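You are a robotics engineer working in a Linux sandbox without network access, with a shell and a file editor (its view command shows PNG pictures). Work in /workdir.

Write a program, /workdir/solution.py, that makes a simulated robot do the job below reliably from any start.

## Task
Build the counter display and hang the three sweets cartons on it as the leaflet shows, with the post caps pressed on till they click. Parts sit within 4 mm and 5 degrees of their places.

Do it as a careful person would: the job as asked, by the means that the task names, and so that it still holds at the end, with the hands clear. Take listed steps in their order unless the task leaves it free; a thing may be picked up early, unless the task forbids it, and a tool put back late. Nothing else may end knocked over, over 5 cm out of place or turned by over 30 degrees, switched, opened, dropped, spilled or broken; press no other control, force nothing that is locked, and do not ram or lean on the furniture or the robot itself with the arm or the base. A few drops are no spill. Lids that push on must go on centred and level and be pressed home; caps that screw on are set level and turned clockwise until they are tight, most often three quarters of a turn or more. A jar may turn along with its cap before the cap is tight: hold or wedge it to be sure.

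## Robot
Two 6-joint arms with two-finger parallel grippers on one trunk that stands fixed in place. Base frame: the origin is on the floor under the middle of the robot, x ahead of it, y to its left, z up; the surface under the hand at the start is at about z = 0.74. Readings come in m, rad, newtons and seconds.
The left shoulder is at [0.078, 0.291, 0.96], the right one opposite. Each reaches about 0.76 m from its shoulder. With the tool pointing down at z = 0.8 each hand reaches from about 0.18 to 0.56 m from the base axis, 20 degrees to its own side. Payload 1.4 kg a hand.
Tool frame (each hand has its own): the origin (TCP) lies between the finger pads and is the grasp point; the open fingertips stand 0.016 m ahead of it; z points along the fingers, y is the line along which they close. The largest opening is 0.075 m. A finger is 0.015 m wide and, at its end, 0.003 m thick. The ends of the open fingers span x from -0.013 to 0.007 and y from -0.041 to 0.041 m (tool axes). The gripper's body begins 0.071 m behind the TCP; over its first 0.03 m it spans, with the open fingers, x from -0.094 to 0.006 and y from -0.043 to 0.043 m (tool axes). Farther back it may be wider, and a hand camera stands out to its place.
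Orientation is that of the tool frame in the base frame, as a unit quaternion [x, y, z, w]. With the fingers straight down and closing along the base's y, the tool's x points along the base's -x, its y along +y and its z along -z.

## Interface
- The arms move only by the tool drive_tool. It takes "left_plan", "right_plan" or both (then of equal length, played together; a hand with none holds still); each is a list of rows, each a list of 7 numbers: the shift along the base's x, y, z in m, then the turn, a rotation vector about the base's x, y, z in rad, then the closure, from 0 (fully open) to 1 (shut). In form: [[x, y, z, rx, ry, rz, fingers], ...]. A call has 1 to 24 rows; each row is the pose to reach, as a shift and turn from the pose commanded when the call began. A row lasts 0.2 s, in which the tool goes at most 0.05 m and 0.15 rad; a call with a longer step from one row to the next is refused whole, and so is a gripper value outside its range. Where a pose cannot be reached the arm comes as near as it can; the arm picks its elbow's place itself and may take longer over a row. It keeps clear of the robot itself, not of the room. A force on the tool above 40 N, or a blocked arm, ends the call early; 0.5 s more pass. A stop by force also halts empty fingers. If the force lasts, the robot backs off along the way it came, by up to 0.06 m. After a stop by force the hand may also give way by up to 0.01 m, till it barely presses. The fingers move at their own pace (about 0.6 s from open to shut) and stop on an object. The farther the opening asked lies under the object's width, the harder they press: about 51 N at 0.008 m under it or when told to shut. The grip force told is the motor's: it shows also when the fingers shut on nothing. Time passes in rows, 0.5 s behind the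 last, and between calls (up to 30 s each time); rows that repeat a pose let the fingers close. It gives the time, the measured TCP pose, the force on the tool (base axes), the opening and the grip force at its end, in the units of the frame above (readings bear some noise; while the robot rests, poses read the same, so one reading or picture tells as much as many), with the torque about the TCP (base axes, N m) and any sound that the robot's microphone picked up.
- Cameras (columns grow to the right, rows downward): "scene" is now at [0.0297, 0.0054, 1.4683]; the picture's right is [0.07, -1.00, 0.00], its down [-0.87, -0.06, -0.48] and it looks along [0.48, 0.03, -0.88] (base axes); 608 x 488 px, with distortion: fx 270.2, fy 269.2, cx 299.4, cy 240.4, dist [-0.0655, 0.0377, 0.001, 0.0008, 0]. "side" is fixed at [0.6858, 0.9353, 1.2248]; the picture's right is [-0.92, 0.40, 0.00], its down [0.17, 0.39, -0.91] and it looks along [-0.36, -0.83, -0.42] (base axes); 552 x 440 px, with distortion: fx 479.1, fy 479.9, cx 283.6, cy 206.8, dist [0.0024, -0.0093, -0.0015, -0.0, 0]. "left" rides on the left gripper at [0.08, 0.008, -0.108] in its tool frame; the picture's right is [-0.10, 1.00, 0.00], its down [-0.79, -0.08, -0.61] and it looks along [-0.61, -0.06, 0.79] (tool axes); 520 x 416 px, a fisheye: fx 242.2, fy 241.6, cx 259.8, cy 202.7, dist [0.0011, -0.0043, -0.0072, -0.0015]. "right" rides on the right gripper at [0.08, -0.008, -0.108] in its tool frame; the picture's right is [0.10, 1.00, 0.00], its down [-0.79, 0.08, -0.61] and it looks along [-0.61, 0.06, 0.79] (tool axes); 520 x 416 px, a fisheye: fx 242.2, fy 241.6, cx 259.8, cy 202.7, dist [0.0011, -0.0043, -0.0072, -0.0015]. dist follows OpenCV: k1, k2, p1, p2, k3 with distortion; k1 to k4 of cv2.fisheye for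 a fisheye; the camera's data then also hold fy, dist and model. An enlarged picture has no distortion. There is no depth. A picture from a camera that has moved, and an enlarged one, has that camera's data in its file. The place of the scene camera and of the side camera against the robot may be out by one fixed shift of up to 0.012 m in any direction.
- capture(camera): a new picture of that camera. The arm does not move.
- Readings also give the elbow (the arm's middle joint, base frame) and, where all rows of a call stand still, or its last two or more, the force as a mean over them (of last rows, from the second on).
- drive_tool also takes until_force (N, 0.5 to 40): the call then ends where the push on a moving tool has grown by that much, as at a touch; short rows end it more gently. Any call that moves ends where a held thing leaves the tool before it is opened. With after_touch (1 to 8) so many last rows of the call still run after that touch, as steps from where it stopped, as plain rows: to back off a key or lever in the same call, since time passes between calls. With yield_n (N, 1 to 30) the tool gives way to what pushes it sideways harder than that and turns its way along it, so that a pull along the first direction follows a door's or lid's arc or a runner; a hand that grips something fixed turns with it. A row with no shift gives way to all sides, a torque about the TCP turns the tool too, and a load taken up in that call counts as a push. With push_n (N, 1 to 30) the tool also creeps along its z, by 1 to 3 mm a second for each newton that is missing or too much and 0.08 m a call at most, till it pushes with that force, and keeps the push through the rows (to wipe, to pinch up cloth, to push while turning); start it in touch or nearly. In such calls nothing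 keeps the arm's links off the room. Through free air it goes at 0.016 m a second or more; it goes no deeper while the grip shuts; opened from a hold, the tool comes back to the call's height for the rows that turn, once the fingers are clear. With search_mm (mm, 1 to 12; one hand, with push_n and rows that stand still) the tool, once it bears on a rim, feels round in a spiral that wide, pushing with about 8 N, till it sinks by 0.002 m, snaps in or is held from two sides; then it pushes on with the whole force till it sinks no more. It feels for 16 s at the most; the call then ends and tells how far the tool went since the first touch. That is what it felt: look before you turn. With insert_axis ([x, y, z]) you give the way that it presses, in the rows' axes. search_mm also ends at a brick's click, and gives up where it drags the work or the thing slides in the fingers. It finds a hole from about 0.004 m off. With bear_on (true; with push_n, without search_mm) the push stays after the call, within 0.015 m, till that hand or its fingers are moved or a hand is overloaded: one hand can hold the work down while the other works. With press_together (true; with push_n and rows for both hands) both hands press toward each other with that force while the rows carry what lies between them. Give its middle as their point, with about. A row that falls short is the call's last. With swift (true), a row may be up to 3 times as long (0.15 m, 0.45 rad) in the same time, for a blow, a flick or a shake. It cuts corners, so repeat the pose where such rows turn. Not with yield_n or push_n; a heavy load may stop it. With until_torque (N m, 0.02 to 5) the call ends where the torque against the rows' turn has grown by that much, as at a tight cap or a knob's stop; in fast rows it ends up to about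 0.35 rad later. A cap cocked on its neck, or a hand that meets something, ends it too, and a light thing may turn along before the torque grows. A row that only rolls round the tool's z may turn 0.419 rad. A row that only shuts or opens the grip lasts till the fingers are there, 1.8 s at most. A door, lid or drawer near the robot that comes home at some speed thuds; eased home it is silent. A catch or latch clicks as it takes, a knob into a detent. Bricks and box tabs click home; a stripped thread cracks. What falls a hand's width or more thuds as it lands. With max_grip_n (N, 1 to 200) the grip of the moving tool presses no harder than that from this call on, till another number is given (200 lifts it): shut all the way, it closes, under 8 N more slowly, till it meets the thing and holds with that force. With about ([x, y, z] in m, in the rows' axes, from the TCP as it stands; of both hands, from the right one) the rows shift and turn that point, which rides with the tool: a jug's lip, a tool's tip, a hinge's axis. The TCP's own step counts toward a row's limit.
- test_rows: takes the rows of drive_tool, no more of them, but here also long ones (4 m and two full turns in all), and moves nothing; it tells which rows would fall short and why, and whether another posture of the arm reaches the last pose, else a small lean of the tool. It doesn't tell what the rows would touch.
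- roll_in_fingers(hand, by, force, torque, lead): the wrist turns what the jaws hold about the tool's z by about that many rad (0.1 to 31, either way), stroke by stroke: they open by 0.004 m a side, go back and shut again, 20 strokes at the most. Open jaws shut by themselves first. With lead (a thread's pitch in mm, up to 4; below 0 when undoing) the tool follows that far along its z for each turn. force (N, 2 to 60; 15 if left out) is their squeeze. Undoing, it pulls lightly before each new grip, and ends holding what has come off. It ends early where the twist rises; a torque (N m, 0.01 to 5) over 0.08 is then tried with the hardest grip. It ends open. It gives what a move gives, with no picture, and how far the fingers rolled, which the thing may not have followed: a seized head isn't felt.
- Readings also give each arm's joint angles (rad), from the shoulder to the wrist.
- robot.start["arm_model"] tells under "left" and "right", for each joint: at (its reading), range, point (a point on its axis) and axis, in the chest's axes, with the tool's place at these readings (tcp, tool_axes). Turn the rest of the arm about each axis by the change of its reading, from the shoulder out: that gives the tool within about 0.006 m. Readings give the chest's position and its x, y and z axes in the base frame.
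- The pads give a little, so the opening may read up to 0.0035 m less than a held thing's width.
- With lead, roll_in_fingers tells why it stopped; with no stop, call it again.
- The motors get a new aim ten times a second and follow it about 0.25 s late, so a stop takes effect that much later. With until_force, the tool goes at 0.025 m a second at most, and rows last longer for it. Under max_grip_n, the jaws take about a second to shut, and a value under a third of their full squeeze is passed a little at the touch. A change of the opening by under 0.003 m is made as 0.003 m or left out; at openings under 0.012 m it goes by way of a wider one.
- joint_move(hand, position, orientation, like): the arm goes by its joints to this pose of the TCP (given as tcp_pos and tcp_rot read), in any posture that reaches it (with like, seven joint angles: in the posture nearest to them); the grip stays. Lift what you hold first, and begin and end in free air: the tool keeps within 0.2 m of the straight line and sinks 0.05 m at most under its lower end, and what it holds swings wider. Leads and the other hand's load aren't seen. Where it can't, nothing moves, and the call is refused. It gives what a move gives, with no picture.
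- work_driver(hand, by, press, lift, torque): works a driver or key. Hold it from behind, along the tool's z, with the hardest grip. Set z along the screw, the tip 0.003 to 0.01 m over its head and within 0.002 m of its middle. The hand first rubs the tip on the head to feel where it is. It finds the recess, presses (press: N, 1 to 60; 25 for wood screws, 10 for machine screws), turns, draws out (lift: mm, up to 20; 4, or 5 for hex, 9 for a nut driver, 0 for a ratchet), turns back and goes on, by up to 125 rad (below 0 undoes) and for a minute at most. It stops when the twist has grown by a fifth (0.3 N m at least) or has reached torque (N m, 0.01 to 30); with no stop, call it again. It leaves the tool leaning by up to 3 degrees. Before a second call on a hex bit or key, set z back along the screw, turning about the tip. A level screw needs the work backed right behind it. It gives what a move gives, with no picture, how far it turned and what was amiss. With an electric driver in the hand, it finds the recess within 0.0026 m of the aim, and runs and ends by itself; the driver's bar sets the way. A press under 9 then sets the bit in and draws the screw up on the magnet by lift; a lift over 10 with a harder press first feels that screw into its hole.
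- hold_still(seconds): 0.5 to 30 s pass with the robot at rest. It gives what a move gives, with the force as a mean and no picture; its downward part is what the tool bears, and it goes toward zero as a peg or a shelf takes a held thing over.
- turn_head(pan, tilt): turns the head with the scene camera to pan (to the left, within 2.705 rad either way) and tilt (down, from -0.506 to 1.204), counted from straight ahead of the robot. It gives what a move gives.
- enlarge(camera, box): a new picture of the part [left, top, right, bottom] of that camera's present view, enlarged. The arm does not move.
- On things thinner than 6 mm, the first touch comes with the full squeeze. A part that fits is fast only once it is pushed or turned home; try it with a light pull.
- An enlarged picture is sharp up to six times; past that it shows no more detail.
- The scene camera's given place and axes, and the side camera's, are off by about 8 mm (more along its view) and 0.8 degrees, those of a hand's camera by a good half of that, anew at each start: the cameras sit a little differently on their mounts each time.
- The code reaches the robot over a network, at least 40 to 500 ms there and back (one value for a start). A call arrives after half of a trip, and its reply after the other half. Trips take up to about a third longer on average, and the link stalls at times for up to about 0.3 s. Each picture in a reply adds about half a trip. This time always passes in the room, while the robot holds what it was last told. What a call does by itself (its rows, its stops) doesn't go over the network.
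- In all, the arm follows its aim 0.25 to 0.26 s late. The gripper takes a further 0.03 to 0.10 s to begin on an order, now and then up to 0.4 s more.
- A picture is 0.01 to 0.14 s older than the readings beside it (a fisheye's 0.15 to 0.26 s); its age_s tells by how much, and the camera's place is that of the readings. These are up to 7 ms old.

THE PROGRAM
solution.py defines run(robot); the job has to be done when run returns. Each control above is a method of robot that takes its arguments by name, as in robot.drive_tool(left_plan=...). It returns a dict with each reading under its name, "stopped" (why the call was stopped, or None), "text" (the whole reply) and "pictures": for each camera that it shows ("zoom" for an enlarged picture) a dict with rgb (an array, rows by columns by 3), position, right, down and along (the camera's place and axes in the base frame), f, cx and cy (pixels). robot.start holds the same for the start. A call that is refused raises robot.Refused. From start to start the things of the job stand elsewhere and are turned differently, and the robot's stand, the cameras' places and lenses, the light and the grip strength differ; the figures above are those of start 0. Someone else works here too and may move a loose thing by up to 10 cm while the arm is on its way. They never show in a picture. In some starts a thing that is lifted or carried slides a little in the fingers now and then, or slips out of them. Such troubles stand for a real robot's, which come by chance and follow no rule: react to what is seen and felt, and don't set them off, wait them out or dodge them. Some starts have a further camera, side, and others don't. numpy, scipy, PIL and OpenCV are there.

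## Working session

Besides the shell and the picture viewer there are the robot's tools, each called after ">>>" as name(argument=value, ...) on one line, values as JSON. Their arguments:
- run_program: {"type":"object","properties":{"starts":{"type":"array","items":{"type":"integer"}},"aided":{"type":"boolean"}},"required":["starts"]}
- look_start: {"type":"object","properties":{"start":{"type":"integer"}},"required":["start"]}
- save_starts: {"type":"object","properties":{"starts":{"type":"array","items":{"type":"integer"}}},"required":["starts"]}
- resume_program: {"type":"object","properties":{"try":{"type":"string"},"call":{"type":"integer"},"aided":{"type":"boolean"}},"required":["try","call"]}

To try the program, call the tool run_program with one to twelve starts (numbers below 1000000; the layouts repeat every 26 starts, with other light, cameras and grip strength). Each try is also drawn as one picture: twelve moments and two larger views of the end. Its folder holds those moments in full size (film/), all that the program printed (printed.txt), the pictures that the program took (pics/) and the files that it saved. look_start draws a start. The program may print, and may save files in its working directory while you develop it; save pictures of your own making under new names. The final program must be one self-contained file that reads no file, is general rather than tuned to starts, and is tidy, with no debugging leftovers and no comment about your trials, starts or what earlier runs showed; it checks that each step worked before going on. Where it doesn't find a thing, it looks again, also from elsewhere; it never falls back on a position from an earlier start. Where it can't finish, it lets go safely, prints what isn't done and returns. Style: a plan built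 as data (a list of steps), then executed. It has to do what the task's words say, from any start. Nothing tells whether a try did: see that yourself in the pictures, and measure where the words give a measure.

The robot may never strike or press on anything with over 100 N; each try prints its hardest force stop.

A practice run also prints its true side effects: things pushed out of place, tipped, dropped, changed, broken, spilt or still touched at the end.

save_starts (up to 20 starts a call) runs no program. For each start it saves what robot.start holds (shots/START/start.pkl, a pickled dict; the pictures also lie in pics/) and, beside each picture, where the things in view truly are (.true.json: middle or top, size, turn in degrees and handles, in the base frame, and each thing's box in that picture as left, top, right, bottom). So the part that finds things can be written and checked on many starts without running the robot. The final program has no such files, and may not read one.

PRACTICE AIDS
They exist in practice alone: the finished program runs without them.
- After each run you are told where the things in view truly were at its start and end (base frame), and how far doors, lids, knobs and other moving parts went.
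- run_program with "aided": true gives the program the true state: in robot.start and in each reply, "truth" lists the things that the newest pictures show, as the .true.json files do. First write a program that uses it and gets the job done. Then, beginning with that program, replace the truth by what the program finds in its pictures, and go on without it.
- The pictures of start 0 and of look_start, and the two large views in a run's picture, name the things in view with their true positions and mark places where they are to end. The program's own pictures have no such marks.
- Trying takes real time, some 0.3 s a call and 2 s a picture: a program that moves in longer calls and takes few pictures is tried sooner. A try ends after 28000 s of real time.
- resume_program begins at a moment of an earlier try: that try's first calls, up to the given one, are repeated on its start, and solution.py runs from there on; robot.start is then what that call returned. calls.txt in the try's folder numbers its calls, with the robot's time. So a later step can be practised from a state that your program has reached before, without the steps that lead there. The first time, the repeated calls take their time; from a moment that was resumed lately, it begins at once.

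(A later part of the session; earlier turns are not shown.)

```bash
cd /workdir; cat src/d_vision.py src/e_finding.py
```

```text
from c_planning import *  # DEV


# ---------------------------------------------------------------- pictures and edge fitting

class Picture:
    def __init__(self, data):
        self.rgb = data["rgb"]
        self.size = np.array(self.rgb.shape[1::-1])
        self.focal = np.array([data["f"], data.get("fy", data["f"])])
        self.middle = np.array([data["cx"], data["cy"]]) - 0.5
        self.model, self.dist = data.get("model"), np.array(data.get("dist", [0.0] * 5))
        axes = np.array([data["right"], data["down"], data["along"]]).T
        self.told = pose(data["position"], Rotation.from_matrix(axes).as_matrix())
        self.smooth = cv2.GaussianBlur(np.sqrt(self.rgb.astype(np.float32) + 4), (0, 0), 0.7)

    def project(self, P):
        """Pixels of points in the camera's frame."""
        k = self.dist
        if self.model == "fisheye":
            r = np.hypot(P[..., 0], P[..., 1]) + 1e-12
            t = np.minimum(np.arctan2(r, P[..., 2]), 1.3)
            xy = P[..., :2] * (t * np.polyval([*k[::-1], 1], t * t) / r)[..., None]
        else:
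            xy = P[..., :2] / np.maximum(P[..., 2:], 1e-3)
            x, y = xy[..., 0], xy[..., 1]
            r2 = np.minimum(x * x + y * y, 3)
            xy = xy * np.polyval([k[4], k[1], k[0], 1], r2)[..., None] + np.stack(
                [2 * k[2] * x * y + k[3] * (r2 + 2 * x * x), k[2] * (r2 + 2 * y * y) + 2 * k[3] * x * y], -1)
        return xy * self.focal + self.middle

    def rays(self, uv):
        K = np.array([[self.focal[0], 0, self.middle[0]], [0, self.focal[1], self.middle[1]], [0, 0, 1]])
        undistort = cv2.fisheye.undistortPoints if self.model == "fisheye" else cv2.undistortPoints
        xy = undistort(np.asarray(uv, float).reshape(-1, 1, 2), K, self.dist).reshape(-1, 2)
        return unit(np.c_[xy, np.ones(len(xy))])

    def shows(self, P, border=3):
        uv = self.project(P)
        inside = (P[..., 2] > 0.02) & (uv > border).all(-1) & (uv < self.size - 1 - border).all(-1)
        return inside & (norm(uv - self.middle, axis=-1) < 0.47 * self.size[0] - border) if self.model == "fisheye" else inside


def hidden(P, eye, planes, skin=0.0004):
    """Which points have a solid between them and the eye."""
    at_eye = planes @ np.append(eye, 1)
    planes, at_eye = planes[at_eye.max(1) > 0], at_eye[at_eye.max(1) > 0]
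    height = (planes[..., :3] @ P.T + planes[..., 3:] + skin).astype(np.float32)
    rise = at_eye[..., None].astype(np.float32) + skin - height
    t = -height / np.where(np.abs(rise) < 1e-9, 1e-9, rise)
    return (np.where(rise < 0, t, 0).max(1).clip(0) < np.where(rise >= 0, t, 1).min(1).clip(None, 1)).any(0)


def edge_pieces(pic, camera, shapes, poses, chunk=14, most=10):
    """Short visible pieces of the shapes' edges: the shape's index, the middle and half the piece in its frame."""
    owner = np.concatenate([np.full(len(s.edges), k) for k, s in enumerate(shapes)])
    edges, radii = np.concatenate([s.edges for s in shapes]), np.concatenate([s.radii for s in shapes])
    seen, n = apply((inv(camera) @ poses)[owner], edges), 24
    P = seen[:, :1] + ((np.arange(n) + 0.5) / n)[:, None] * (seen[:, 1:] - seen[:, :1])
    inside = pic.shows(P, -20)
    length = (norm(np.gradient(pic.project(P), axis=1), axis=-1) * inside).sum(1)
    count = np.where(length < 4, 0, np.clip(length // chunk, 1, most)).astype(int)
    first, last = inside.argmax(1) / n, 1 - inside[:, ::-1].argmax(1) / n
    e = np.repeat(np.arange(len(edges)), count)
    share = ((last - first)[e] / count[e])[:, None]
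    index = (np.arange(len(e)) - np.repeat(np.cumsum(count) - count, count))[:, None]
    along = edges[e, 1] - edges[e, 0]
    middle, half = edges[e, 0] + (first[e, None] + (index + 0.5) * share) * along, 0.4 * share * along
    middle += radii[e, None] * unit(np.cross(along, middle - (inv(poses) @ camera)[owner[e], :3, 3]))
    P = apply(poses[owner[e]], np.stack([middle - half, middle, middle + half], 1))
    ok = pic.shows(apply(inv(camera), P)).all(1)
    ok[ok] = ~hidden(P[ok].reshape(-1, 3), camera[:3, 3], planes_of(zip(shapes, poses))).reshape(-1, 3).any(1)
    return owner[e][ok], middle[ok], half[ok]


def edge_hits(pic, uv, along, reach):
    """The five clearest steps of colour across each edge piece: their offsets in pixels and their strengths."""
    across = unit(along) @ [[0, 1], [-1, 0]]
    along = along * np.minimum(1, 12 / norm(along, axis=1, keepdims=True))
    offsets = np.arange(-(n := int(min(reach.max(), 70)) + 3), n + 1)
    grid = (uv[:, None, None] + offsets[:, None] * across[:, None, None]
            + np.linspace(-1, 1, 7)[:, None, None] * along[:, None, None]).astype(np.float32).reshape(-1, len(offsets), 2)
    colour = cv2.remap(pic.smooth, grid, None, cv2.INTER_LINEAR, borderMode=cv2.BORDER_REPLICATE).reshape(len(uv), 7, -1, 3)
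    slope = colour[:, :, 2:] - colour[:, :, :-2]
    step, noise = norm(slope.mean(1), axis=-1), norm(slope.std(1), axis=-1)
    before, peak, after = step[:, :-2], step[:, 1:-1], step[:, 2:]
    offset = offsets[2:-2] + 0.5 * (after - before) / np.maximum(2 * peak - before - after, 1e-6)
    strength = (peak - 0.8 * noise[:, 1:-1] - 0.05).clip(0)
    strength = np.where((peak > before) & (peak >= after) & (np.abs(offset) < reach[:, None]), strength / (strength + 0.35), 0)
    best = np.argsort(-strength * np.exp(-0.5 * (offset / reach[:, None]) ** 2), axis=1)[:, :5]
    return np.take_along_axis(offset, best, 1), np.take_along_axis(strength, best, 1)


def guesses(J, offset, strength, prior, sigma, order, width=200):
    """Beam search over which step belongs to which edge piece; gives the likeliest changes of the unknowns."""
    x, P, score = np.zeros((1, J.shape[1])), prior[None], np.zeros(1)
    for i in order:
        gain = P @ J[i]
        variance = gain @ J[i] + sigma[i] ** 2
        miss = offset[i] - (x @ J[i])[:, None]
        likely = np.log((strength[i] + 1e-9) * 14 / np.sqrt(variance)[:, None]) - 0.5 * miss**2 / variance[:, None]
        total = (score[:, None] + np.c_[likely, np.full(len(x), -1.0)]).ravel()
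        keep = np.argsort(-total)[:width]
        keep = keep[total[keep] > total.max() - 15]
        h, c = np.divmod(keep, miss.shape[1] + 1)
        K = gain[h] / variance[h, None] * (c < miss.shape[1])[:, None]
        x = x[h] + K * miss[h, c.clip(0, miss.shape[1] - 1), None]
        P, score = P[h] - K[:, :, None] * gain[h, None], total[keep]
    return x


def refine(J, offset, strength, weight, x0, x, sigma):
    """Robust least squares from many first guesses x at once: the best, its information, each piece's match."""
    for k in (3, 2, 1.4, 1, 1, 1):
        w = strength * np.exp(-0.5 * ((offset - (x @ J.T)[..., None]) / (k * sigma[:, None])) ** 2)
        total, match = w.sum(2), w.max(2)
        trust = total / (total + 0.08) * np.sqrt(match) / (k * sigma) ** 2
        H = weight + (J.T * trust[:, None]) @ J
        x = np.linalg.solve(H, ((trust * (w * offset).sum(2) / (total + 1e-12)) @ J - weight @ x0)[..., None])[..., 0]
    best = (np.log1p(8 * match).sum(1) - 0.5 * (((x + x0) @ weight) * (x + x0)).sum(1)).argmax()
    return x[best], H[best], match[best]


@dataclass
class Fit:
    x: np.ndarray
    information: np.ndarray
    owner: np.ndarray   # for each edge piece, the shape that it belongs to
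    match: np.ndarray   # and how well the picture agrees with it

    def quality(self, k):
        match = self.match[self.owner == k]
        return match.sum() / (len(match) + 3)


def fit_edges(pics, shapes, place, prior, rounds=3, slack=0.0003):
    """Finds the unknowns x for which the edges fit the pictures. place(x) gives the cameras' and the shapes' poses."""
    n, eps, rng = len(prior), 1e-5, np.random.default_rng(0)
    weight, spread = np.linalg.inv(prior), prior
    fit = Fit(np.zeros(n), weight, np.zeros(0), np.zeros(0))
    for k in range(rounds):
        cameras, poses = (np.array(a) for a in zip(*[place(fit.x + d) for d in eps * np.eye(n + 1, n, -1)]))
        data = []
        for c, pic in enumerate(pics):
            owner, middle, half = edge_pieces(pic, cameras[0, c], shapes, poses[0])
            if not len(owner):
                continue
            T = (inv(cameras[:, c, None]) @ poses)[:, owner]
            P = apply(T, middle[:, None])[:, :, 0]
            uv = pic.project(P)
            along = pic.project(apply(T[0], (middle + half)[:, None])[:, 0]) - uv[0]
            J = ((uv[1:] - uv[0]) * (unit(along) @ [[0, 1], [-1, 0]])).sum(2).T / eps
            sigma = np.hypot(0.5, slack * pic.focal[0] / norm(P[0], axis=1))
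            reach = 3 * np.sqrt(((J @ spread) * J).sum(1) + sigma**2) + 1.5
            data.append((J, *edge_hits(pic, uv[0], along, reach), sigma, owner))
        if not data:
            break
        J, offset, strength, sigma, owner = (np.concatenate(d) for d in zip(*data))
        starts = [np.zeros((1, n))]
        for _ in range(3 if k == 0 else 0):
            good = rng.permutation(np.flatnonzero(strength.max(1) > 0.3))
            rank = np.array([(owner[good[:i]] == owner[g]).sum() for i, g in enumerate(good)])
            starts.append(guesses(J, offset, strength, prior, 2 * sigma, good[np.argsort(rank, kind="stable")[:80]])[::12])
        change, information, match = refine(J, offset, strength, weight, fit.x, np.vstack(starts), sigma)
        fit = Fit(fit.x + change, information, owner, match)
        spread = 30 * np.linalg.inv(information) + prior * (0.02 if k == 0 else 0.002)
    return fit


def sigmas(shift_mm, turn_deg):
    return np.r_[np.ones(3) * shift_mm * MM, np.ones(3) * turn_deg * DEG]


# ---------------------------------------------------------------- calibration

class Calibration:
    """Learns from the hand camera how an arm's readings differ from its true pose.

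    Unknowns: the shoulder's place (6), joint offsets (6), the camera's seat (6), the joints' sag per N m (6).
    """

    def __init__(self, arm, told_mount):
        self.arm, self.told_base, self.told_mount = arm, arm.base, told_mount
        self.x = np.r_[np.zeros(18), np.array([0, 0.03, 0.1, 0.25, 0.4, 0]) * DEG]
        self.cov = np.diag(np.r_[sigmas(9, 0.8), 0.015, 0.015, 0.015, 0.04, 0.03, 0.04, sigmas(4, 0.4),
                                 np.array([0.001, 0.03, 0.08, 0.15, 0.2, 0.001]) * DEG] ** 2)
        self.learn(np.zeros(24))

    def learn(self, change):
        self.x = self.x + change
        self.arm.base = self.told_base @ twist(self.x[:6])
        self.arm.offset = self.bend(np.array([0, 0.6, 1.3, 0.8, np.pi / 2, 0]))

    @property
    def mount(self):
        return twist(self.x[12:18]) @ self.told_mount

    def bend(self, read):
        return self.x[6:12] + self.x[18:] * gravity_load(self.arm.side, read)

    def true_joints(self, read):
        return read + self.bend(read)

    def read_joints(self, q):
        return q - self.bend(q - self.arm.offset)

    def tool(self, read):
        return self.arm.frames(self.true_joints(read))[-1]

    def expect(self, read):
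        """The camera's pose at these readings, how it changes with the unknowns, and the scatter beyond them."""
        x = self.x + 1e-5 * np.eye(31, 24, -1)
        q = read + 1e-5 * np.eye(31, 6, -25) + x[:, 6:12] + x[:, 18:] * gravity_load(self.arm.side, read)
        C = self.told_base @ twist(x[:, :6]) @ links(self.arm.side, q)[-1] @ twist(x[:, 12:18]) @ self.told_mount
        J = untwist(inv(C[0]) @ C[1:]).T / 1e-5
        return C[0], J[:, :24], J[:, 24:] @ J[:, 24:].T * 0.0015**2 + np.diag(sigmas(0.4, 0.06) ** 2)

    def update(self, J, scatter, prior, found, cov):
        """Takes in a camera pose that was fitted under this prior."""
        information = (np.linalg.inv(cov) - np.linalg.inv(prior)) / 3
        pull = np.linalg.solve(cov, found) / 3
        soften = np.linalg.inv(np.eye(6) + information @ scatter)
        self.cov = np.linalg.inv(np.linalg.inv(self.cov) + J.T @ soften @ information @ J)
        self.learn(self.cov @ J.T @ soften @ pull)
from d_vision import *  # DEV


# ---------------------------------------------------------------- finding loose things

def ramp(value, none, full):
    return np.clip((value - none) / (full - none), 0, 1)


# How much a pixel has a colour, from its log ratios red/green and blue/green and its log brightness, all against the mat's.
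COLOURS = {
    "red": lambda r, b, light: ramp(r, 0.65, 0.85) * ramp(b, -0.75, -0.55),
    "pink": lambda r, b, light: ramp(r, 0.22, 0.34) * ramp(r, 1.1, 0.85) * ramp(b, -0.08, 0.02),
    "yellow": lambda r, b, light: ramp(-b, 0.45, 0.6) * ramp(-b / r.clip(0.1), 2.05, 2.45),
    "blue": lambda r, b, light: ramp(b - r, 0.12, 0.22) * ramp(light, -1.1, -0.9),
    "black": lambda r, b, light: ramp(light, -0.3, -0.7) * ramp(np.abs(r), 0.25, 0.15) * ramp(b, -0.3, -0.15),
    "white": lambda r, b, light: ramp(light, 0.05, 0.2) * ramp(np.hypot(r, b), 0.2, 0.1),
}


def find_foot(pic):
    """The kit's rough pose, from the one dark rectangle of the foot's size that has lighter mat all round."""
    x, y = np.meshgrid(np.arange(150, 850, 5), np.arange(-550, 550, 5), indexing="ij")
    uv = pic.project(apply(inv(pic.told), np.stack([x, y, np.full_like(x, MAT_Z + 5)], -1) * MM)).astype(np.float32)
    light = np.log(cv2.remap(pic.smooth, uv, None, cv2.INTER_LINEAR, borderMode=cv2.BORDER_REPLICATE)[..., 1])
    found = []
    for yaw in range(-20, 21, 4):
        u, v = rot(Z, -yaw * DEG)[:2, :2] @ np.mgrid[-150:151:5, -210:211:5].reshape(2, -1)
        beyond = np.maximum(np.abs(u) - 65, np.abs(v) - 150).reshape(61, 85)
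        inner, outer = (-20 < beyond) & (beyond < 0), (0 < beyond) & (beyond < 20)
        contrast = cv2.filter2D(light, -1, outer / outer.sum() - inner / inner.sum())
        found.append((contrast.max(), x.flat[contrast.argmax()], y.flat[contrast.argmax()], yaw))
    _, x, y, yaw = max(found)
    return at(x, y, MAT_Z) @ turn(Z, yaw)


class View:
    """A picture with its camera's true pose, the arms' bodies at that time, and its colours against the mat's."""

    def __init__(self, pic, camera, arms, mat):
        self.pic, self.camera, self.eye, self.arms = pic, camera, camera[:3, 3], arms
        level = np.log(cv2.GaussianBlur(pic.rgb.astype(np.float32), (0, 0), 0.9) * 100 / mat + 3) - np.log(103)
        self.colours = level[..., 0] - level[..., 1], level[..., 2] - level[..., 1], level[..., 1]

    def mask(self, colour):
        return COLOURS[colour](*self.colours).astype(np.float32)

    def ground(self, uv, z):
        rays = self.pic.rays(uv) @ self.camera[:3, :3].T
        return self.eye + rays * (z - self.eye[2]) / np.minimum(rays[:, 2:], -0.05)

    def covered(self, P, bodies):
        return hidden(P, self.eye, planes_of(bodies), -1.5 * MM) | hidden(P, self.eye, planes_of(self.arms), -8 * MM)

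    def spots(self, part, bodies):
        """Middles of the patches of the part's colour that no known body explains and that are about its size."""
        mask = self.mask(part.colour)[::2, ::2] > 0.6
        uv = np.argwhere(mask)[:, ::-1] * 2
        if not len(uv):
            return []
        P = self.ground(uv, 0.003)
        keep = (P[:, :2] > np.array([TABLE_X[0], TABLE_Y[0] - 60]) * MM).all(1) & (P[:, :2] < np.array([TABLE_X[1], TABLE_Y[1]]) * MM).all(1)
        keep &= self.pic.shows(apply(inv(self.camera), P))
        keep[keep] = ~self.covered(P[keep], bodies)
        mask[mask] = keep
        _, _, stats, middles = cv2.connectedComponentsWithStats(cv2.morphologyEx(mask.astype(np.uint8), cv2.MORPH_OPEN, np.ones((2, 2))))
        if len(middles) < 2:
            return []
        size = np.sort(np.ptp(part.shape.corners, axis=0))
        P = self.ground(2 * middles[1:], size[0] / 2)
        share = stats[1:, 4] * (2 * norm(P - self.eye, axis=1) / self.pic.focal[0]) ** 2 / (size[1] * size[2])
        return [(min(s, 1 / s), p) for s, p in zip(share, P) if 0.12 < s < 5]

    def patch(self, part, middle, radius, bodies, n=56):
        """A small straight view of a place: the projection into it, and how each pixel speaks for the part being there."""
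        along = unit(middle - self.eye)
        right = unit(np.cross(self.camera[:3, 1], along))
        frame, distance = pose(self.eye, np.array([right, np.cross(along, right), along]).T), norm(middle - self.eye)
        focal = n / 2 * distance / radius
        v, u = (np.mgrid[:n, :n].reshape(2, -1) - (n - 1) / 2) / focal
        P = apply(frame, np.c_[u, v, np.ones(n * n)] * distance)
        seen = apply(inv(self.camera), P)
        uv = self.pic.project(seen).astype(np.float32).reshape(n, n, 2)
        vote = 2 * cv2.remap(self.mask(part.colour), uv, None, cv2.INTER_LINEAR).ravel() - 1
        floor = self.ground(uv, 0.003)
        front = np.where(P[:, 2:] > floor[:, 2:], P, floor)
        valid = self.pic.shows(seen) & ~self.covered(front, bodies) & ~((vote > -0.4) & self.covered(floor, bodies))
        return np.array([[focal, 0, (n - 1) / 2], [0, focal, (n - 1) / 2], [0, 0, 1]]) @ inv(frame)[:3], (vote * valid).reshape(n, n)


def mat_colour(pic, camera, bodies):
    P = np.stack(np.meshgrid(np.linspace(*MAT_X, 14)[1:-1], np.linspace(*MAT_Y, 30)[1:-1], 1), -1).reshape(-1, 3) * MM
    P = P[pic.shows(apply(inv(camera), P)) & ~hidden(P, camera[:3, 3], planes_of(bodies))]
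    u, v = pic.project(apply(inv(camera), P)).round().astype(int).T
    return np.median(pic.rgb[v, u], axis=0) if len(P) >= 15 else None


def stable_turns(shape):
    """The turns that lay a shape on each face that it can rest on."""
    hull, turns, done = ConvexHull(shape.corners), [], []
    middle = shape.points.reshape(-1, 3).mean(0)
    for plane in hull.equations:
        foot = middle - (plane @ np.append(middle, 1)) * plane[:3]
        if (hull.equations @ np.append(foot, 1)).max() < 1e-6 and all(plane[:3] @ d < 0.999 for d in done):
            done.append(plane[:3])
            turns.append(Rotation.align_vectors([-Z], [plane[:3]])[0].as_matrix())
    return np.array(turns)


def dropped(shape, xy, R):
    """Poses with the shape's middle over xy, lowered until it touches the table, the mat or what is fixed on it."""
    T = pose(np.c_[xy, np.zeros(len(xy))], R) @ pose(-shape.centre)
    P = apply(T, np.vstack([shape.corners, shape.points[:, ::3].reshape(-1, 3)]))
    floor = np.full(P.shape[:2], TABLE_Z * MM)
    for hull in MAT.hulls + STANDS.hulls + FOOT.hulls:
        low, high = hull.min(0), hull.max(0)
        if (xy.min(0) - shape.radius < high[:2]).all() and (xy.max(0) + shape.radius > low[:2]).all():
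            floor = np.maximum(floor, np.where(((P[..., :2] > low[:2]) & (P[..., :2] < high[:2])).all(-1), high[2], -1))
    T[:, 2, 3] += (floor - P[..., 2]).max(1)
    return T


def outline_votes(shape, T, patches):
    """For each pose, how much of the colour in the patches its outline takes in, less what it covers wrongly."""
    total = np.zeros(len(T))
    for projection, vote in patches:
        canvas, M = np.zeros(vote.shape, np.uint8), projection @ T
        hulls = [np.swapaxes(M[..., :3] @ hull.T + M[..., 3:], 1, 2) for hull in shape.hulls]
        hulls = [np.ascontiguousarray(16 * h[..., :2] / h[..., 2:], np.int32) for h in hulls]
        for i in range(len(T)):
            canvas[:] = 0
            for hull in hulls:
                cv2.fillConvexPoly(canvas, cv2.convexHull(hull[i]), 1, cv2.LINE_8, 4)
            total[i] += (vote * canvas).sum()
    return total / (1 + sum(vote.clip(0).sum() for _, vote in patches))


def outline_poses(shape, middle, patches):
    """The resting poses whose outlines fit best, a few for each face, with their votes."""
    rng, found = np.random.default_rng(4), []
    for face in stable_turns(shape):
        x = np.r_[middle[:2], 0, 0, 0] + rng.normal(size=(120, 5)) * [0.3 * shape.radius, 0.3 * shape.radius, 10, 0, 0]
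        for k, spread in enumerate((1, 0.7, 0.45, 0.3, 0.2, 0)):
            T = dropped(shape, x[:, :2], Rotation.from_rotvec(x[:, 3:] @ np.eye(2, 3)).as_matrix() @ rot(Z, x[:, 2]) @ face)
            votes = outline_votes(shape, T, patches) - 0.12 * norm(x[:, 3:], axis=1)
            order = np.argsort(-votes)
            if k == 2 and found and votes.max() < max(v for v, _ in found) - 0.25:
                break
            best = order[np.unique((x[order, 2] % (2 * np.pi) // (np.pi / 4)).astype(int), return_index=True)[1]]
            best = best[np.argsort(-votes[best])][:(8, 6, 4, 4, 4, 4)[k]]
            result = list(zip(votes[best], T[best]))
            noise = rng.normal(size=(60, 5)) * [0.15 * shape.radius, 0.15 * shape.radius, 0.3, 0.3, 0.3] * spread
            noise[::2, 3:] = 0
            x = np.vstack([x[best], np.resize(x[best], (60, 5)) + noise])
        found += result
    return sorted(found, key=lambda f: -f[0])


def same_pose(part, A, B, shift, angle):
    """Whether two poses put the part, or the part turned so that it looks the same, in one place."""
    centre = pose(part.shape.centre)
    steps = np.array([step_between(A @ same @ centre, B @ centre) for same in SAME[part.kind]])
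    return ((norm(steps[:, :3], axis=1) < shift) & (norm(steps[:, 3:], axis=1) < angle)).any()


def fit_part(part, T, views, bodies, doubt):
    """Fits the part's edges, starting from pose T. Gives the pose and the fit."""
    bodies = bodies + views[-1].arms
    shapes, poses = [part.shape] + [shape.bare() for shape, _ in bodies], [place for _, place in bodies]
    centre = pose(part.shape.centre)

    def place(x):
        return [v.camera for v in views], np.array([T @ centre @ twist(x) @ inv(centre)] + poses)

    fit = fit_edges([v.pic for v in views], shapes, place, np.diag(doubt**2), slack=0.0005)
    return place(fit.x)[1][0], fit


def identify(part, middle, views, bodies):
    """The part's pose at a spot, and how well the pictures agree with it."""
    radius = 1.7 * part.shape.radius
    patches = [(v, v.patch(part, middle, radius, bodies)) for v in views if v.pic.shows(apply(inv(v.camera), middle[None]))[0]]
    patches.sort(key=lambda p: -p[1][1].clip(0).sum() * np.sqrt(p[0].pic.focal[0] / norm(p[0].eye - middle)))
    patches = [p for k, p in enumerate(patches) if all(norm(p[0].eye - q[0].eye) > 0.03 for q in patches[:k])][:3]
    if not patches:
        return 0, None
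    options = []
    for vote, T in outline_poses(part.shape, middle, [p for _, p in patches]):
        if vote > 0.35 and len(options) < 8 and (not options or vote > options[0][0] - 0.12) and not any(
                same_pose(part, T, other, 0.01, 0.4) for _, other in options):
            options.append((vote, T))
    found = [(0, None)]
    for vote, T in options:
        T, fit = fit_part(part, T, [v for v, _ in patches], bodies, sigmas(2, 6))
        vote = outline_votes(part.shape, T[None], [p for _, p in patches])[0]
        found.append((vote * fit.quality(0), T))
        DEBUG.append((vote, fit.quality(0), fit.match.sum(), len(fit.match), T, [v for v, _ in patches]))  # DEV
    return max(found, key=lambda f: f[0])


DEBUG = []  # DEV


def search(part, views, bodies):
    """The likeliest pose of a part that may lie anywhere in the views; None if it does not show."""
    spots = sorted((s for v in views for s in v.spots(part, bodies)), key=lambda s: -s[0])
    spots = [p for k, (_, p) in enumerate(spots) if all(norm(p - q) > 0.6 * part.shape.radius for _, q in spots[:k])]
    best = (0.15, None)
    for middle in spots[:8]:
        best = max(best, identify(part, middle, views, bodies), key=lambda f: f[0])
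        if best[0] > 0.3:
            break
    return best[1]
```

```bash
cd /workdir; cat src/f_robot.py; cat dev/main_dev.py dev/tracing.py dev/draw.py
```

```text
from e_finding import *  # DEV
from tracing import TRACE  # DEV


# ---------------------------------------------------------------- moving and looking

class Trouble(Exception):
    """A step did not go as planned; the job looks again and goes on from what it finds."""


def read_joints(reply, name):
    return np.array(reply[name + "_joint angles"])[[0, 1, 3, 4, 5, 6]]


class Hand:
    """One arm with its gripper and camera. Poses are true ones, in the kit frame."""

    def __init__(self, rig, index):
        self.rig, self.index, self.name = rig, index, HANDS[index]
        self.arm = rig.world.arms[index]
        start = rig.robot.start
        told = self.arm.shoulder @ links(self.arm.side, read_joints(start, self.name))[-1]
        self.calibration = Calibration(self.arm, inv(told) @ Picture(start["pictures"][self.name]).told)
        self.local = np.eye(4)      # what the last picture showed beyond the calibration
        self.closure = 0.0
        self.part = self.grasp = None

    def reading(self, what):
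        return self.rig.reply[f"{self.name}_{what}"]

    @property
    def read(self):
        return read_joints(self.rig.reply, self.name)

    @property
    def joints(self):
        return self.calibration.true_joints(self.read)

    @property
    def tool(self):
        return self.local @ self.calibration.tool(self.read)

    @property
    def load(self):
        return self.part and (self.part.shape, inv(self.grasp.tool))

    def bodies(self):
        return self.arm.bodies(self.joints, self.reading("width"))

    def drive(self, postures, **options):
        """Goes through true postures, a row each; tells why it stopped, if it did."""
        told = links(self.arm.side, np.array([self.read] + [self.calibration.read_joints(q) for q in postures]))[-1]
        for first in range(0, len(postures), 24):
            rows = step_between(told[first], told[first + 1:first + 25])
            plan = np.c_[rows, np.full(len(rows), self.closure)].tolist()
            stopped = self.rig.call("drive_tool", **{self.name + "_plan": plan}, **options)["stopped"]
            if stopped:
                break
        TRACE.drove(self, postures, options)  # DEV
        if self.part:
            self.part.pose = self.tool @ inv(self.grasp.tool)
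            if self.reading("width") < self.grasp.width * 0.4:
                raise Trouble(f"the {self.part.name} slipped out")
        return stopped

    def slide(self, *stops, step=0.012, **options):
        """Goes straight to each of the tool poses in turn."""
        poses = np.concatenate([[*straight(a, b, step, 0.08), b] for a, b in zip((self.tool, *stops), stops)])
        return self.drive(self.arm.solve(inv(self.local) @ poses), **options)

    def settle(self, T, tolerance=0.5 * MM):
        """Takes up what the soft joints leave over."""
        for _ in range(3):
            miss = step_between(self.tool, T)
            if norm(miss[:3]) + 0.04 * norm(miss[3:]) < tolerance:
                break
            self.slide(T)

    def travel(self, q, width=None):
        """Goes to a posture round everything that is in the way; the fingers take the opening meanwhile."""
        other = self.rig.hands[1 - self.index]
        self.local = np.eye(4)
        planes = planes_of(self.rig.world.bodies([self.part]) + other.bodies())
        widest = max(self.reading("width"), width or 0)
        path = self.rig.world.path(self.index, self.joints, q, widest, planes, self.load)
        if path is None:
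            raise Trouble(f"no free way for the {self.name} arm")
        if width is not None:
            self.closure = 1 - width / OPEN
        postures = []
        for a, b in zip(path, path[1:]):
            fine = self.arm.frames(np.linspace(a, b, 41))[-1]
            steps = step_between(fine[:-1], fine[1:])
            rate = max(norm(steps[:, :3], axis=1).max() / 0.045, norm(steps[:, 3:], axis=1).max() / 0.138, np.abs(b - a).max() / 10)
            n = int(40 * rate) + 1
            postures += [a + (b - a) * t / n for t in (0.4, *(np.arange(n - 1) + 1.3), n - 0.15, n)]
        stopped = self.drive(postures)
        miss = norm(step_between(self.tool, self.arm.frames(q)[-1])[:3])
        if stopped or miss > 0.02:
            raise Trouble(f"the {self.name} arm did not get through: {stopped}")

    def travel_to(self, T, width=None):
        self.travel(self.arm.solve(T), width)

    def park(self):
        if not self.part and np.abs(self.joints - PARKED).max() > 0.15:
            self.travel(PARKED)

    def fingers(self, closure, **options):
        self.closure = closure
        self.rig.call("drive_tool", **{self.name + "_plan": [[0] * 6 + [closure]]}, **options)

    def take(self, part, grasp):
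        self.fingers(1, max_grip_n=float(grasp.force))
        if not grasp.width - 0.004 < self.reading("width") < grasp.width + 0.003 or self.reading("width") < 0.0015:
            self.fingers(1 - opening(grasp.width) / OPEN)
            return False
        self.part, self.grasp = part, replace(grasp, cost=np.zeros(()))
        part.seat = None
        return True

    def let_go(self):
        width, self.part, self.grasp = self.grasp.width, None, None
        self.fingers(1 - opening(width) / OPEN)


class Rig:
    """The robot with both hands and the head camera, and what is known of the things before it."""

    def __init__(self, robot):
        self.robot, self.reply = robot, robot.start
        self.fold_arms()
        self.call("turn_head", pan=0, tilt=0.95)
        self.head_picture = self.capture("scene")
        kit = find_foot(self.head_picture)
        self.world = World(kit)
        self.world.parts = [Part(name, kind, SEATS[seat].pose, SEATS[seat], colour) for name, kind, colour, seat in PACKED]
        self.head = inv(kit) @ self.head_picture.told
        self.fit_head([self.head_picture], np.r_[sigmas(8, 0.8)[:5], 2 * DEG])
        kit = self.head_picture.told @ inv(self.head)
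        self.world.place(pose([*kit[:2, 3], MAT_Z * MM], rot(Z, np.arctan2(kit[1, 0], kit[0, 0]))))
        self.hands = [Hand(self, i) for i in (0, 1)]
        self.mat = {name: mat_colour(self.head_picture, self.head, self.world.standing()) for name in ("scene", *HANDS)}

    def call(self, control, **arguments):
        try:
            reply = getattr(self.robot, control)(**arguments)
        except self.robot.Refused as refusal:
            raise Trouble(f"{control} was refused: {refusal}")
        if "left_width" in reply:
            self.reply = reply
        TRACE.call(self, control, arguments, reply)  # DEV
        return reply

    def fold_arms(self):
        """Swings both arms out to the sides, high over the table and out of the head's view."""
        plans = {}
        for name, side in zip(HANDS, (1, -1)):
            T = links(side, np.linspace(read_joints(self.reply, name), PARKED, 23))[-1]
            plans[name + "_plan"] = np.c_[step_between(T[0], T[1:]), np.zeros(22)].tolist()
        self.call("drive_tool", **plans)

    def capture(self, camera):
        return Picture(self.call("capture", camera=camera)["pictures"][camera])

    def enlarge(self, camera, whole, points):
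        """An enlarged picture round points, which are given in the camera's frame."""
        uv = whole.project(points).clip(0, whole.size)
        width = np.clip((np.ptp(uv, axis=0) * [1, 1.25]).max() * 1.15 + 10, whole.size[0] / 6, whole.size[0])
        half = np.array([0.5, 0.4]) * width
        middle = ((uv.min(0) + uv.max(0)) / 2).clip(half, whole.size - half)
        box = np.r_[middle - half, middle + half].astype(int).tolist()
        return Picture(self.call("enlarge", camera=camera, box=box)["pictures"]["zoom"])

    def arms(self):
        return [body for hand in self.hands for body in hand.bodies()]

    def fit_head(self, pics, doubt):
        shapes, poses = zip(*self.world.bodies(self.world.loose()))
        fit = fit_edges(pics, shapes, lambda x: ([twist(x) @ self.head] * len(pics), np.array(poses)), np.diag(doubt**2))
        if fit.match.mean() < 0.3:
            raise Trouble("the kit is not to be seen on the table")
        self.head = twist(fit.x) @ self.head

    def tiles(self):
        """The whole work top in enlarged pictures from the head."""
        return [self.enlarge("scene", self.head_picture, apply(inv(self.head), np.array(rect(span(120, x), span(150, y), 20)) * MM))
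                for x in (-120, 150) for y in (-430, -145, 145, 430)]

    def head_views(self, pics):
        return [View(pic, self.head, self.arms(), self.mat["scene"]) for pic in pics]

    def look(self, hand, doubts=(), spots=(), unsure=()):
        """Fits the hand's camera, and each part in doubts (part: covariance about its middle), to new pictures.

        spots are groups of points to enlarge, with the hand's camera and with the head's. Parts in unsure are left out.
        Gives how well each doubted part matches, and the views.
        """
        calibration, doubts, world = hand.calibration, dict(doubts), self.world
        whole = self.capture(hand.name)
        read = hand.read
        camera, J, scatter = calibration.expect(read)
        if hand.part:
            hand.part.pose = camera @ inv(calibration.mount) @ inv(hand.grasp.tool)
        parts = list(doubts) + [p for p in world.parts if p not in doubts and p not in unsure and p.pose is not None]
        own = hand.bodies()
        bodies = [(p.shape.bare() if p in world.loose() and p not in doubts else p.shape, p.pose) for p in parts]
        bodies += world.fixed + self.hands[1 - hand.index].bodies() + own
        shapes, poses = [b[0] for b in bodies], np.array([b[1] for b in bodies])
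        riding = [k for k, p in enumerate(parts) if p is hand.part] + list(range(len(bodies) - len(own), len(bodies)))
        centres = pose(np.array([p.shape.centre for p in doubts]).reshape(-1, 3))

        def enlarged(name, picture, eye):
            found = []
            for points in spots:
                seen = apply(inv(eye), points)
                shown = picture.shows(seen)
                if (shown & ~hidden(points, eye[:3, 3], planes_of(self.arms()))).mean() > 0.15:
                    found.append(self.enlarge(name, picture, seen[shown]))
            return found

        near, far = [whole] + enlarged(hand.name, whole, camera), enlarged("scene", self.head_picture, self.head)

        def place(x):
            moves = twist(x.reshape(-1, 6))
            T = poses.copy()
            T[:len(doubts)] = T[:len(doubts)] @ centres @ moves[2:] @ inv(centres)
            T[riding] = camera @ moves[0] @ inv(camera) @ T[riding]
            return [camera @ moves[0]] * len(near) + [self.head @ moves[1]] * len(far), T

        prior = block_diag(2 * (J @ calibration.cov @ J.T + scatter), np.diag(sigmas(0.3, 0.02) ** 2), *doubts.values())
        fit = fit_edges(near + far, shapes, place, prior)
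        cameras, found = place(fit.x)
        calibration.update(J, scatter, prior[:6, :6], fit.x[:6], np.linalg.inv(fit.information)[:6, :6])
        tool = cameras[0] @ inv(calibration.mount)
        hand.local = tool @ inv(calibration.tool(read))
        quality = {part: fit.quality(k) for k, part in enumerate(doubts)}
        for k, part in enumerate(doubts):
            if quality[part] > SEEN:
                part.pose = found[k]
                if part is hand.part:
                    hand.grasp = replace(hand.grasp, tool=inv(part.pose) @ tool)
        colour = mat_colour(whole, cameras[0], world.standing() + self.arms())
        self.mat[hand.name] = self.mat[hand.name] if colour is None else colour
        TRACE.look(self, hand, near + far, cameras, shapes, poses, found, fit, doubts, quality)  # DEV
        return quality, [View(pic, cameras[0], self.arms(), self.mat[hand.name]) for pic in near] + self.head_views(far)


SEEN = 0.2
PACKED = [("foot", "foot", "black", "mat"),
          *[("post", "post", "blue", f"holder {i}") for i in (0, 1)],
          ("plain pegboard", "plain", "blue", "rack plain"),
          ("notched pegboard", "notched", "white", "rack notched"),
          *[("hook", "hook", "metal", f"rail {i}") for i in (0, 1, 2)],
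          ("sign", "sign", "red", "rack sign")]
import sys; sys.path[:0]=['/workdir/src','/workdir/dev']
from g_job import *
def run(robot):
    job=Job(robot)
    try:
        job.survey()
        for k,step in enumerate(PLAN):
            TRACE.save(job,str(k))
            job.do(step)
        TRACE.save(job,'end')
    except Trouble as t:
        TRACE.say('TROUBLE',t);print(t);TRACE.save(job,'fail')
import sys,os,time,pickle,copy
from draw import *
NAMES={'post':'grooved post','plain':'plain pegboard','notched':'notched pegboard','sign':'header sign','hook':'display hook','cap':'post cap','carton':'sweets carton','foot':'stand foot'}
class Trace:
    def __init__(s): s.n=0;s.k=0;s.t0=time.time();s.truth=[];s.K=None;s.f=None;s.t=0
    def say(s,*a):
        if s.f is None: s.f=open('trace.txt','a',buffering=1)
        print('[%d %.0f/%.0f]'%(s.n,s.t,time.time()-s.t0),*a,file=s.f)
    def call(s,rig,control,args,reply):
        s.n+=1;s.t=reply.get('time_s',s.t)
        with open('replies.pkl','ab') as f: pickle.dump((s.n,control,args,{k:v for k,v in reply.items() if k!='pictures'},{c:{k:v for k,v in d.items() if k!='rgb'} for c,d in reply.get('pictures',{}).items()}),f)
        if reply.get('truth'):
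            s.truth=reply['truth']
            if s.K is None:
                c=[t['centre'] for t in s.truth if t['name']=='plain pegboard']
                if c: s.K=pose([c[0][0]+.03,c[0][1]-.315,.749])
        if control=='drive_tool':
            h='left' if 'left_plan' in args else 'right';o={k:v for k,v in args.items() if 'plan' not in k}
            snd=[l for l in reply['text'].split('\n') if 'sound' in l.lower() or 'heard' in l.lower()]
            if o or reply['stopped'] or snd: s.say('   drive',h,len(args[h+'_plan']),o,'F',reply[h+'_force'],'w',reply[h+'_width'],reply[h+'_finger_force'],reply['stopped'] or '',*snd)
    def drove(s,hand,postures,options):
        s.last=step_between(hand.arm.frames(postures[-1])[-1],hand.arm.frames(hand.joints)[-1])
        s.say('      miss',hand.name[0],len(postures),(s.last[:3]*1000).round(1).tolist(),(s.last[3:]/DEG).round(1).tolist(),'dq',((hand.joints-postures[-1])/DEG).round(2).tolist())
    def err(s,part):
        if s.K is None or part.pose is None: return ''
        c=apply(part.pose,part.shape.centre+([0,0,0] if part.kind!='foot' else [0,0,-.0016]))
        ts=[t for t in s.truth if NAMES[part.kind] in t['name'] and 'tilt' in t]
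        if not ts: return ''
        t=min(ts,key=lambda t:norm(apply(inv(s.K),t['centre'])-c))
        yaw=(np.arctan2(part.pose[1,1],part.pose[0,1])/DEG-t['yaw']+90)%180-90
        return 'ERR%s yaw%.0f tilt %.0f/%d'%((1000*(c-apply(inv(s.K),t['centre']))).round(1).tolist(),yaw,np.arccos(part.pose[2,2].clip(-1,1))/DEG,t['tilt'])
    def look(s,rig,hand,pics,cameras,shapes,poses,found,fit,doubts,quality):
        s.k+=1;sd=np.sqrt(np.diag(np.linalg.inv(fit.information)))
        u=np.array([1e3]*3+[57.3]*3);f=lambda v:'['+' '.join('%.1f'%a for a in v*u)+']'
        out='look%03d %s m%.2f/%d cam%s'%(s.k,hand.name[0],fit.match.mean() if len(fit.match) else 0,len(fit.match),f(fit.x[:6]))
        for k,p in enumerate(doubts): out+=' | %s q%.2f d%s %s'%(p.kind,quality[p],f(fit.x[12+6*k:18+6*k]),s.err(p))
        s.say(out);os.makedirs('looks',exist_ok=True)
        tile([overlay(p,c,shapes,found,1,range(len(doubts)),text='%d'%s.k) for p,c in zip(pics,cameras)],len(pics),'looks/%03d.jpg'%s.k)
        light=[]
        for p in pics: q=copy.copy(p);q.smooth=None;light.append(q)
        pickle.dump(dict(pics=light,cameras=cameras,poses=poses,found=found,kinds=[p.kind for p in doubts],doubts=list(doubts.values()),hand=hand.index,read=hand.read,tool=hand.tool,width=hand.reading('width'),
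            world=[(p.kind,p.pose,p.seat and p.seat.name,p.colour) for p in rig.world.parts],truth=s.truth,K=s.K,mat=rig.mat,mount=hand.calibration.mount,joints=[h.joints for h in rig.hands],bases=[h.arm.base for h in rig.hands],kit=rig.world.kit),open('looks/%03d.pkl'%s.k,'wb'))
    def found(s,job,part,score=None,views=()):
        import e_finding
        s.say('found',part.name,None if part.pose is None else (1000*apply(part.pose,part.shape.centre)).round().tolist(),s.err(part),' '.join('%.2f*%.2f(t%.0f)'%(*d[:2],np.arccos(d[4][2,2])/DEG) for d in sorted(e_finding.DEBUG,key=lambda d:-d[0]*d[1])[:3]))
        best=sorted(e_finding.DEBUG,key=lambda d:-d[0]*d[1])[:1]
        for d in best:
            os.makedirs('looks',exist_ok=True);s.k+=1
            tile([overlay(v.pic,v.camera,[part.shape],[d[4]],1,[0],text='%d'%s.k) for v in d[5]],len(d[5]),'looks/%03d.jpg'%s.k)
        e_finding.DEBUG.clear()
    def leg(s,job,part,leg):
        if leg is None: return s.say('leg',part.name,None)
        g=leg.grasp;s.say('leg',part.name,'%.1f'%leg.cost,HANDS[g.hand],'at',(1000*g.tool[:3,3]).round().tolist(),'z',g.tool[:3,2].round(2).tolist(),'w%.0f'%(g.width*1000),'->',leg.seat.name,(1000*leg.seat.pose[:3,3]).round().tolist())
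    def save(s,job,name):
        robot=job.rig.robot;job.rig.robot=None;reply=job.rig.reply;job.rig.reply=None
        pickle.dump((job,s.K,s.n),open('state_%s.pkl'%name,'wb'));job.rig.robot=robot;job.rig.reply=reply;s.say('STATE',name,'call',s.n)
    def load(s,robot,path):
        job,s.K,s.n=pickle.load(open(path,'rb'));job.rig.robot=robot;job.rig.reply=robot.start;return job
TRACE=Trace()
import sys;sys.path[:0]=['/workdir/src']
from d_vision import *
np.set_printoptions(precision=4,suppress=True,linewidth=170)
def overlay(pic,camera,shapes,poses,k=1.0,mark=(),gam=0.7,text=''):
    im=(255*(pic.rgb[:,:,::-1]/255.)**gam).astype(np.uint8)
    im=cv2.resize(im,None,fx=k,fy=k,interpolation=cv2.INTER_CUBIC if k>=1 else cv2.INTER_AREA)
    poses=np.array(poses)
    if len(shapes):
        o,m,h=edge_pieces(pic,camera,shapes,poses,chunk=10,most=20)
        if len(o):
            uv=pic.project(apply(inv(camera)@poses[o],np.stack([m-h*.7,m+h*.7],1)))
            for i,(a,b) in zip(o,((uv+.5)*k-.5)*16):
                cv2.line(im,tuple(a.round().astype(int).tolist()),tuple(b.round().astype(int).tolist()),(0,255,255) if i in mark else (0,255,0),1,cv2.LINE_AA,4)
    cv2.putText(im,text,(3,13),0,.45,(0,0,0),3);cv2.putText(im,text,(3,13),0,.45,(255,255,255),1)
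    return im
def tile(ims,cols,out='/tmp/a.png'):
    h=max(i.shape[0] for i in ims);w=max(i.shape[1] for i in ims);rows=(len(ims)+cols-1)//cols
    M=np.zeros((rows*h,cols*w,3),np.uint8)
    for k,i in enumerate(ims): M[k//cols*h:k//cols*h+i.shape[0],k%cols*w:k%cols*w+i.shape[1]]=i
    cv2.imwrite(out,M)
```

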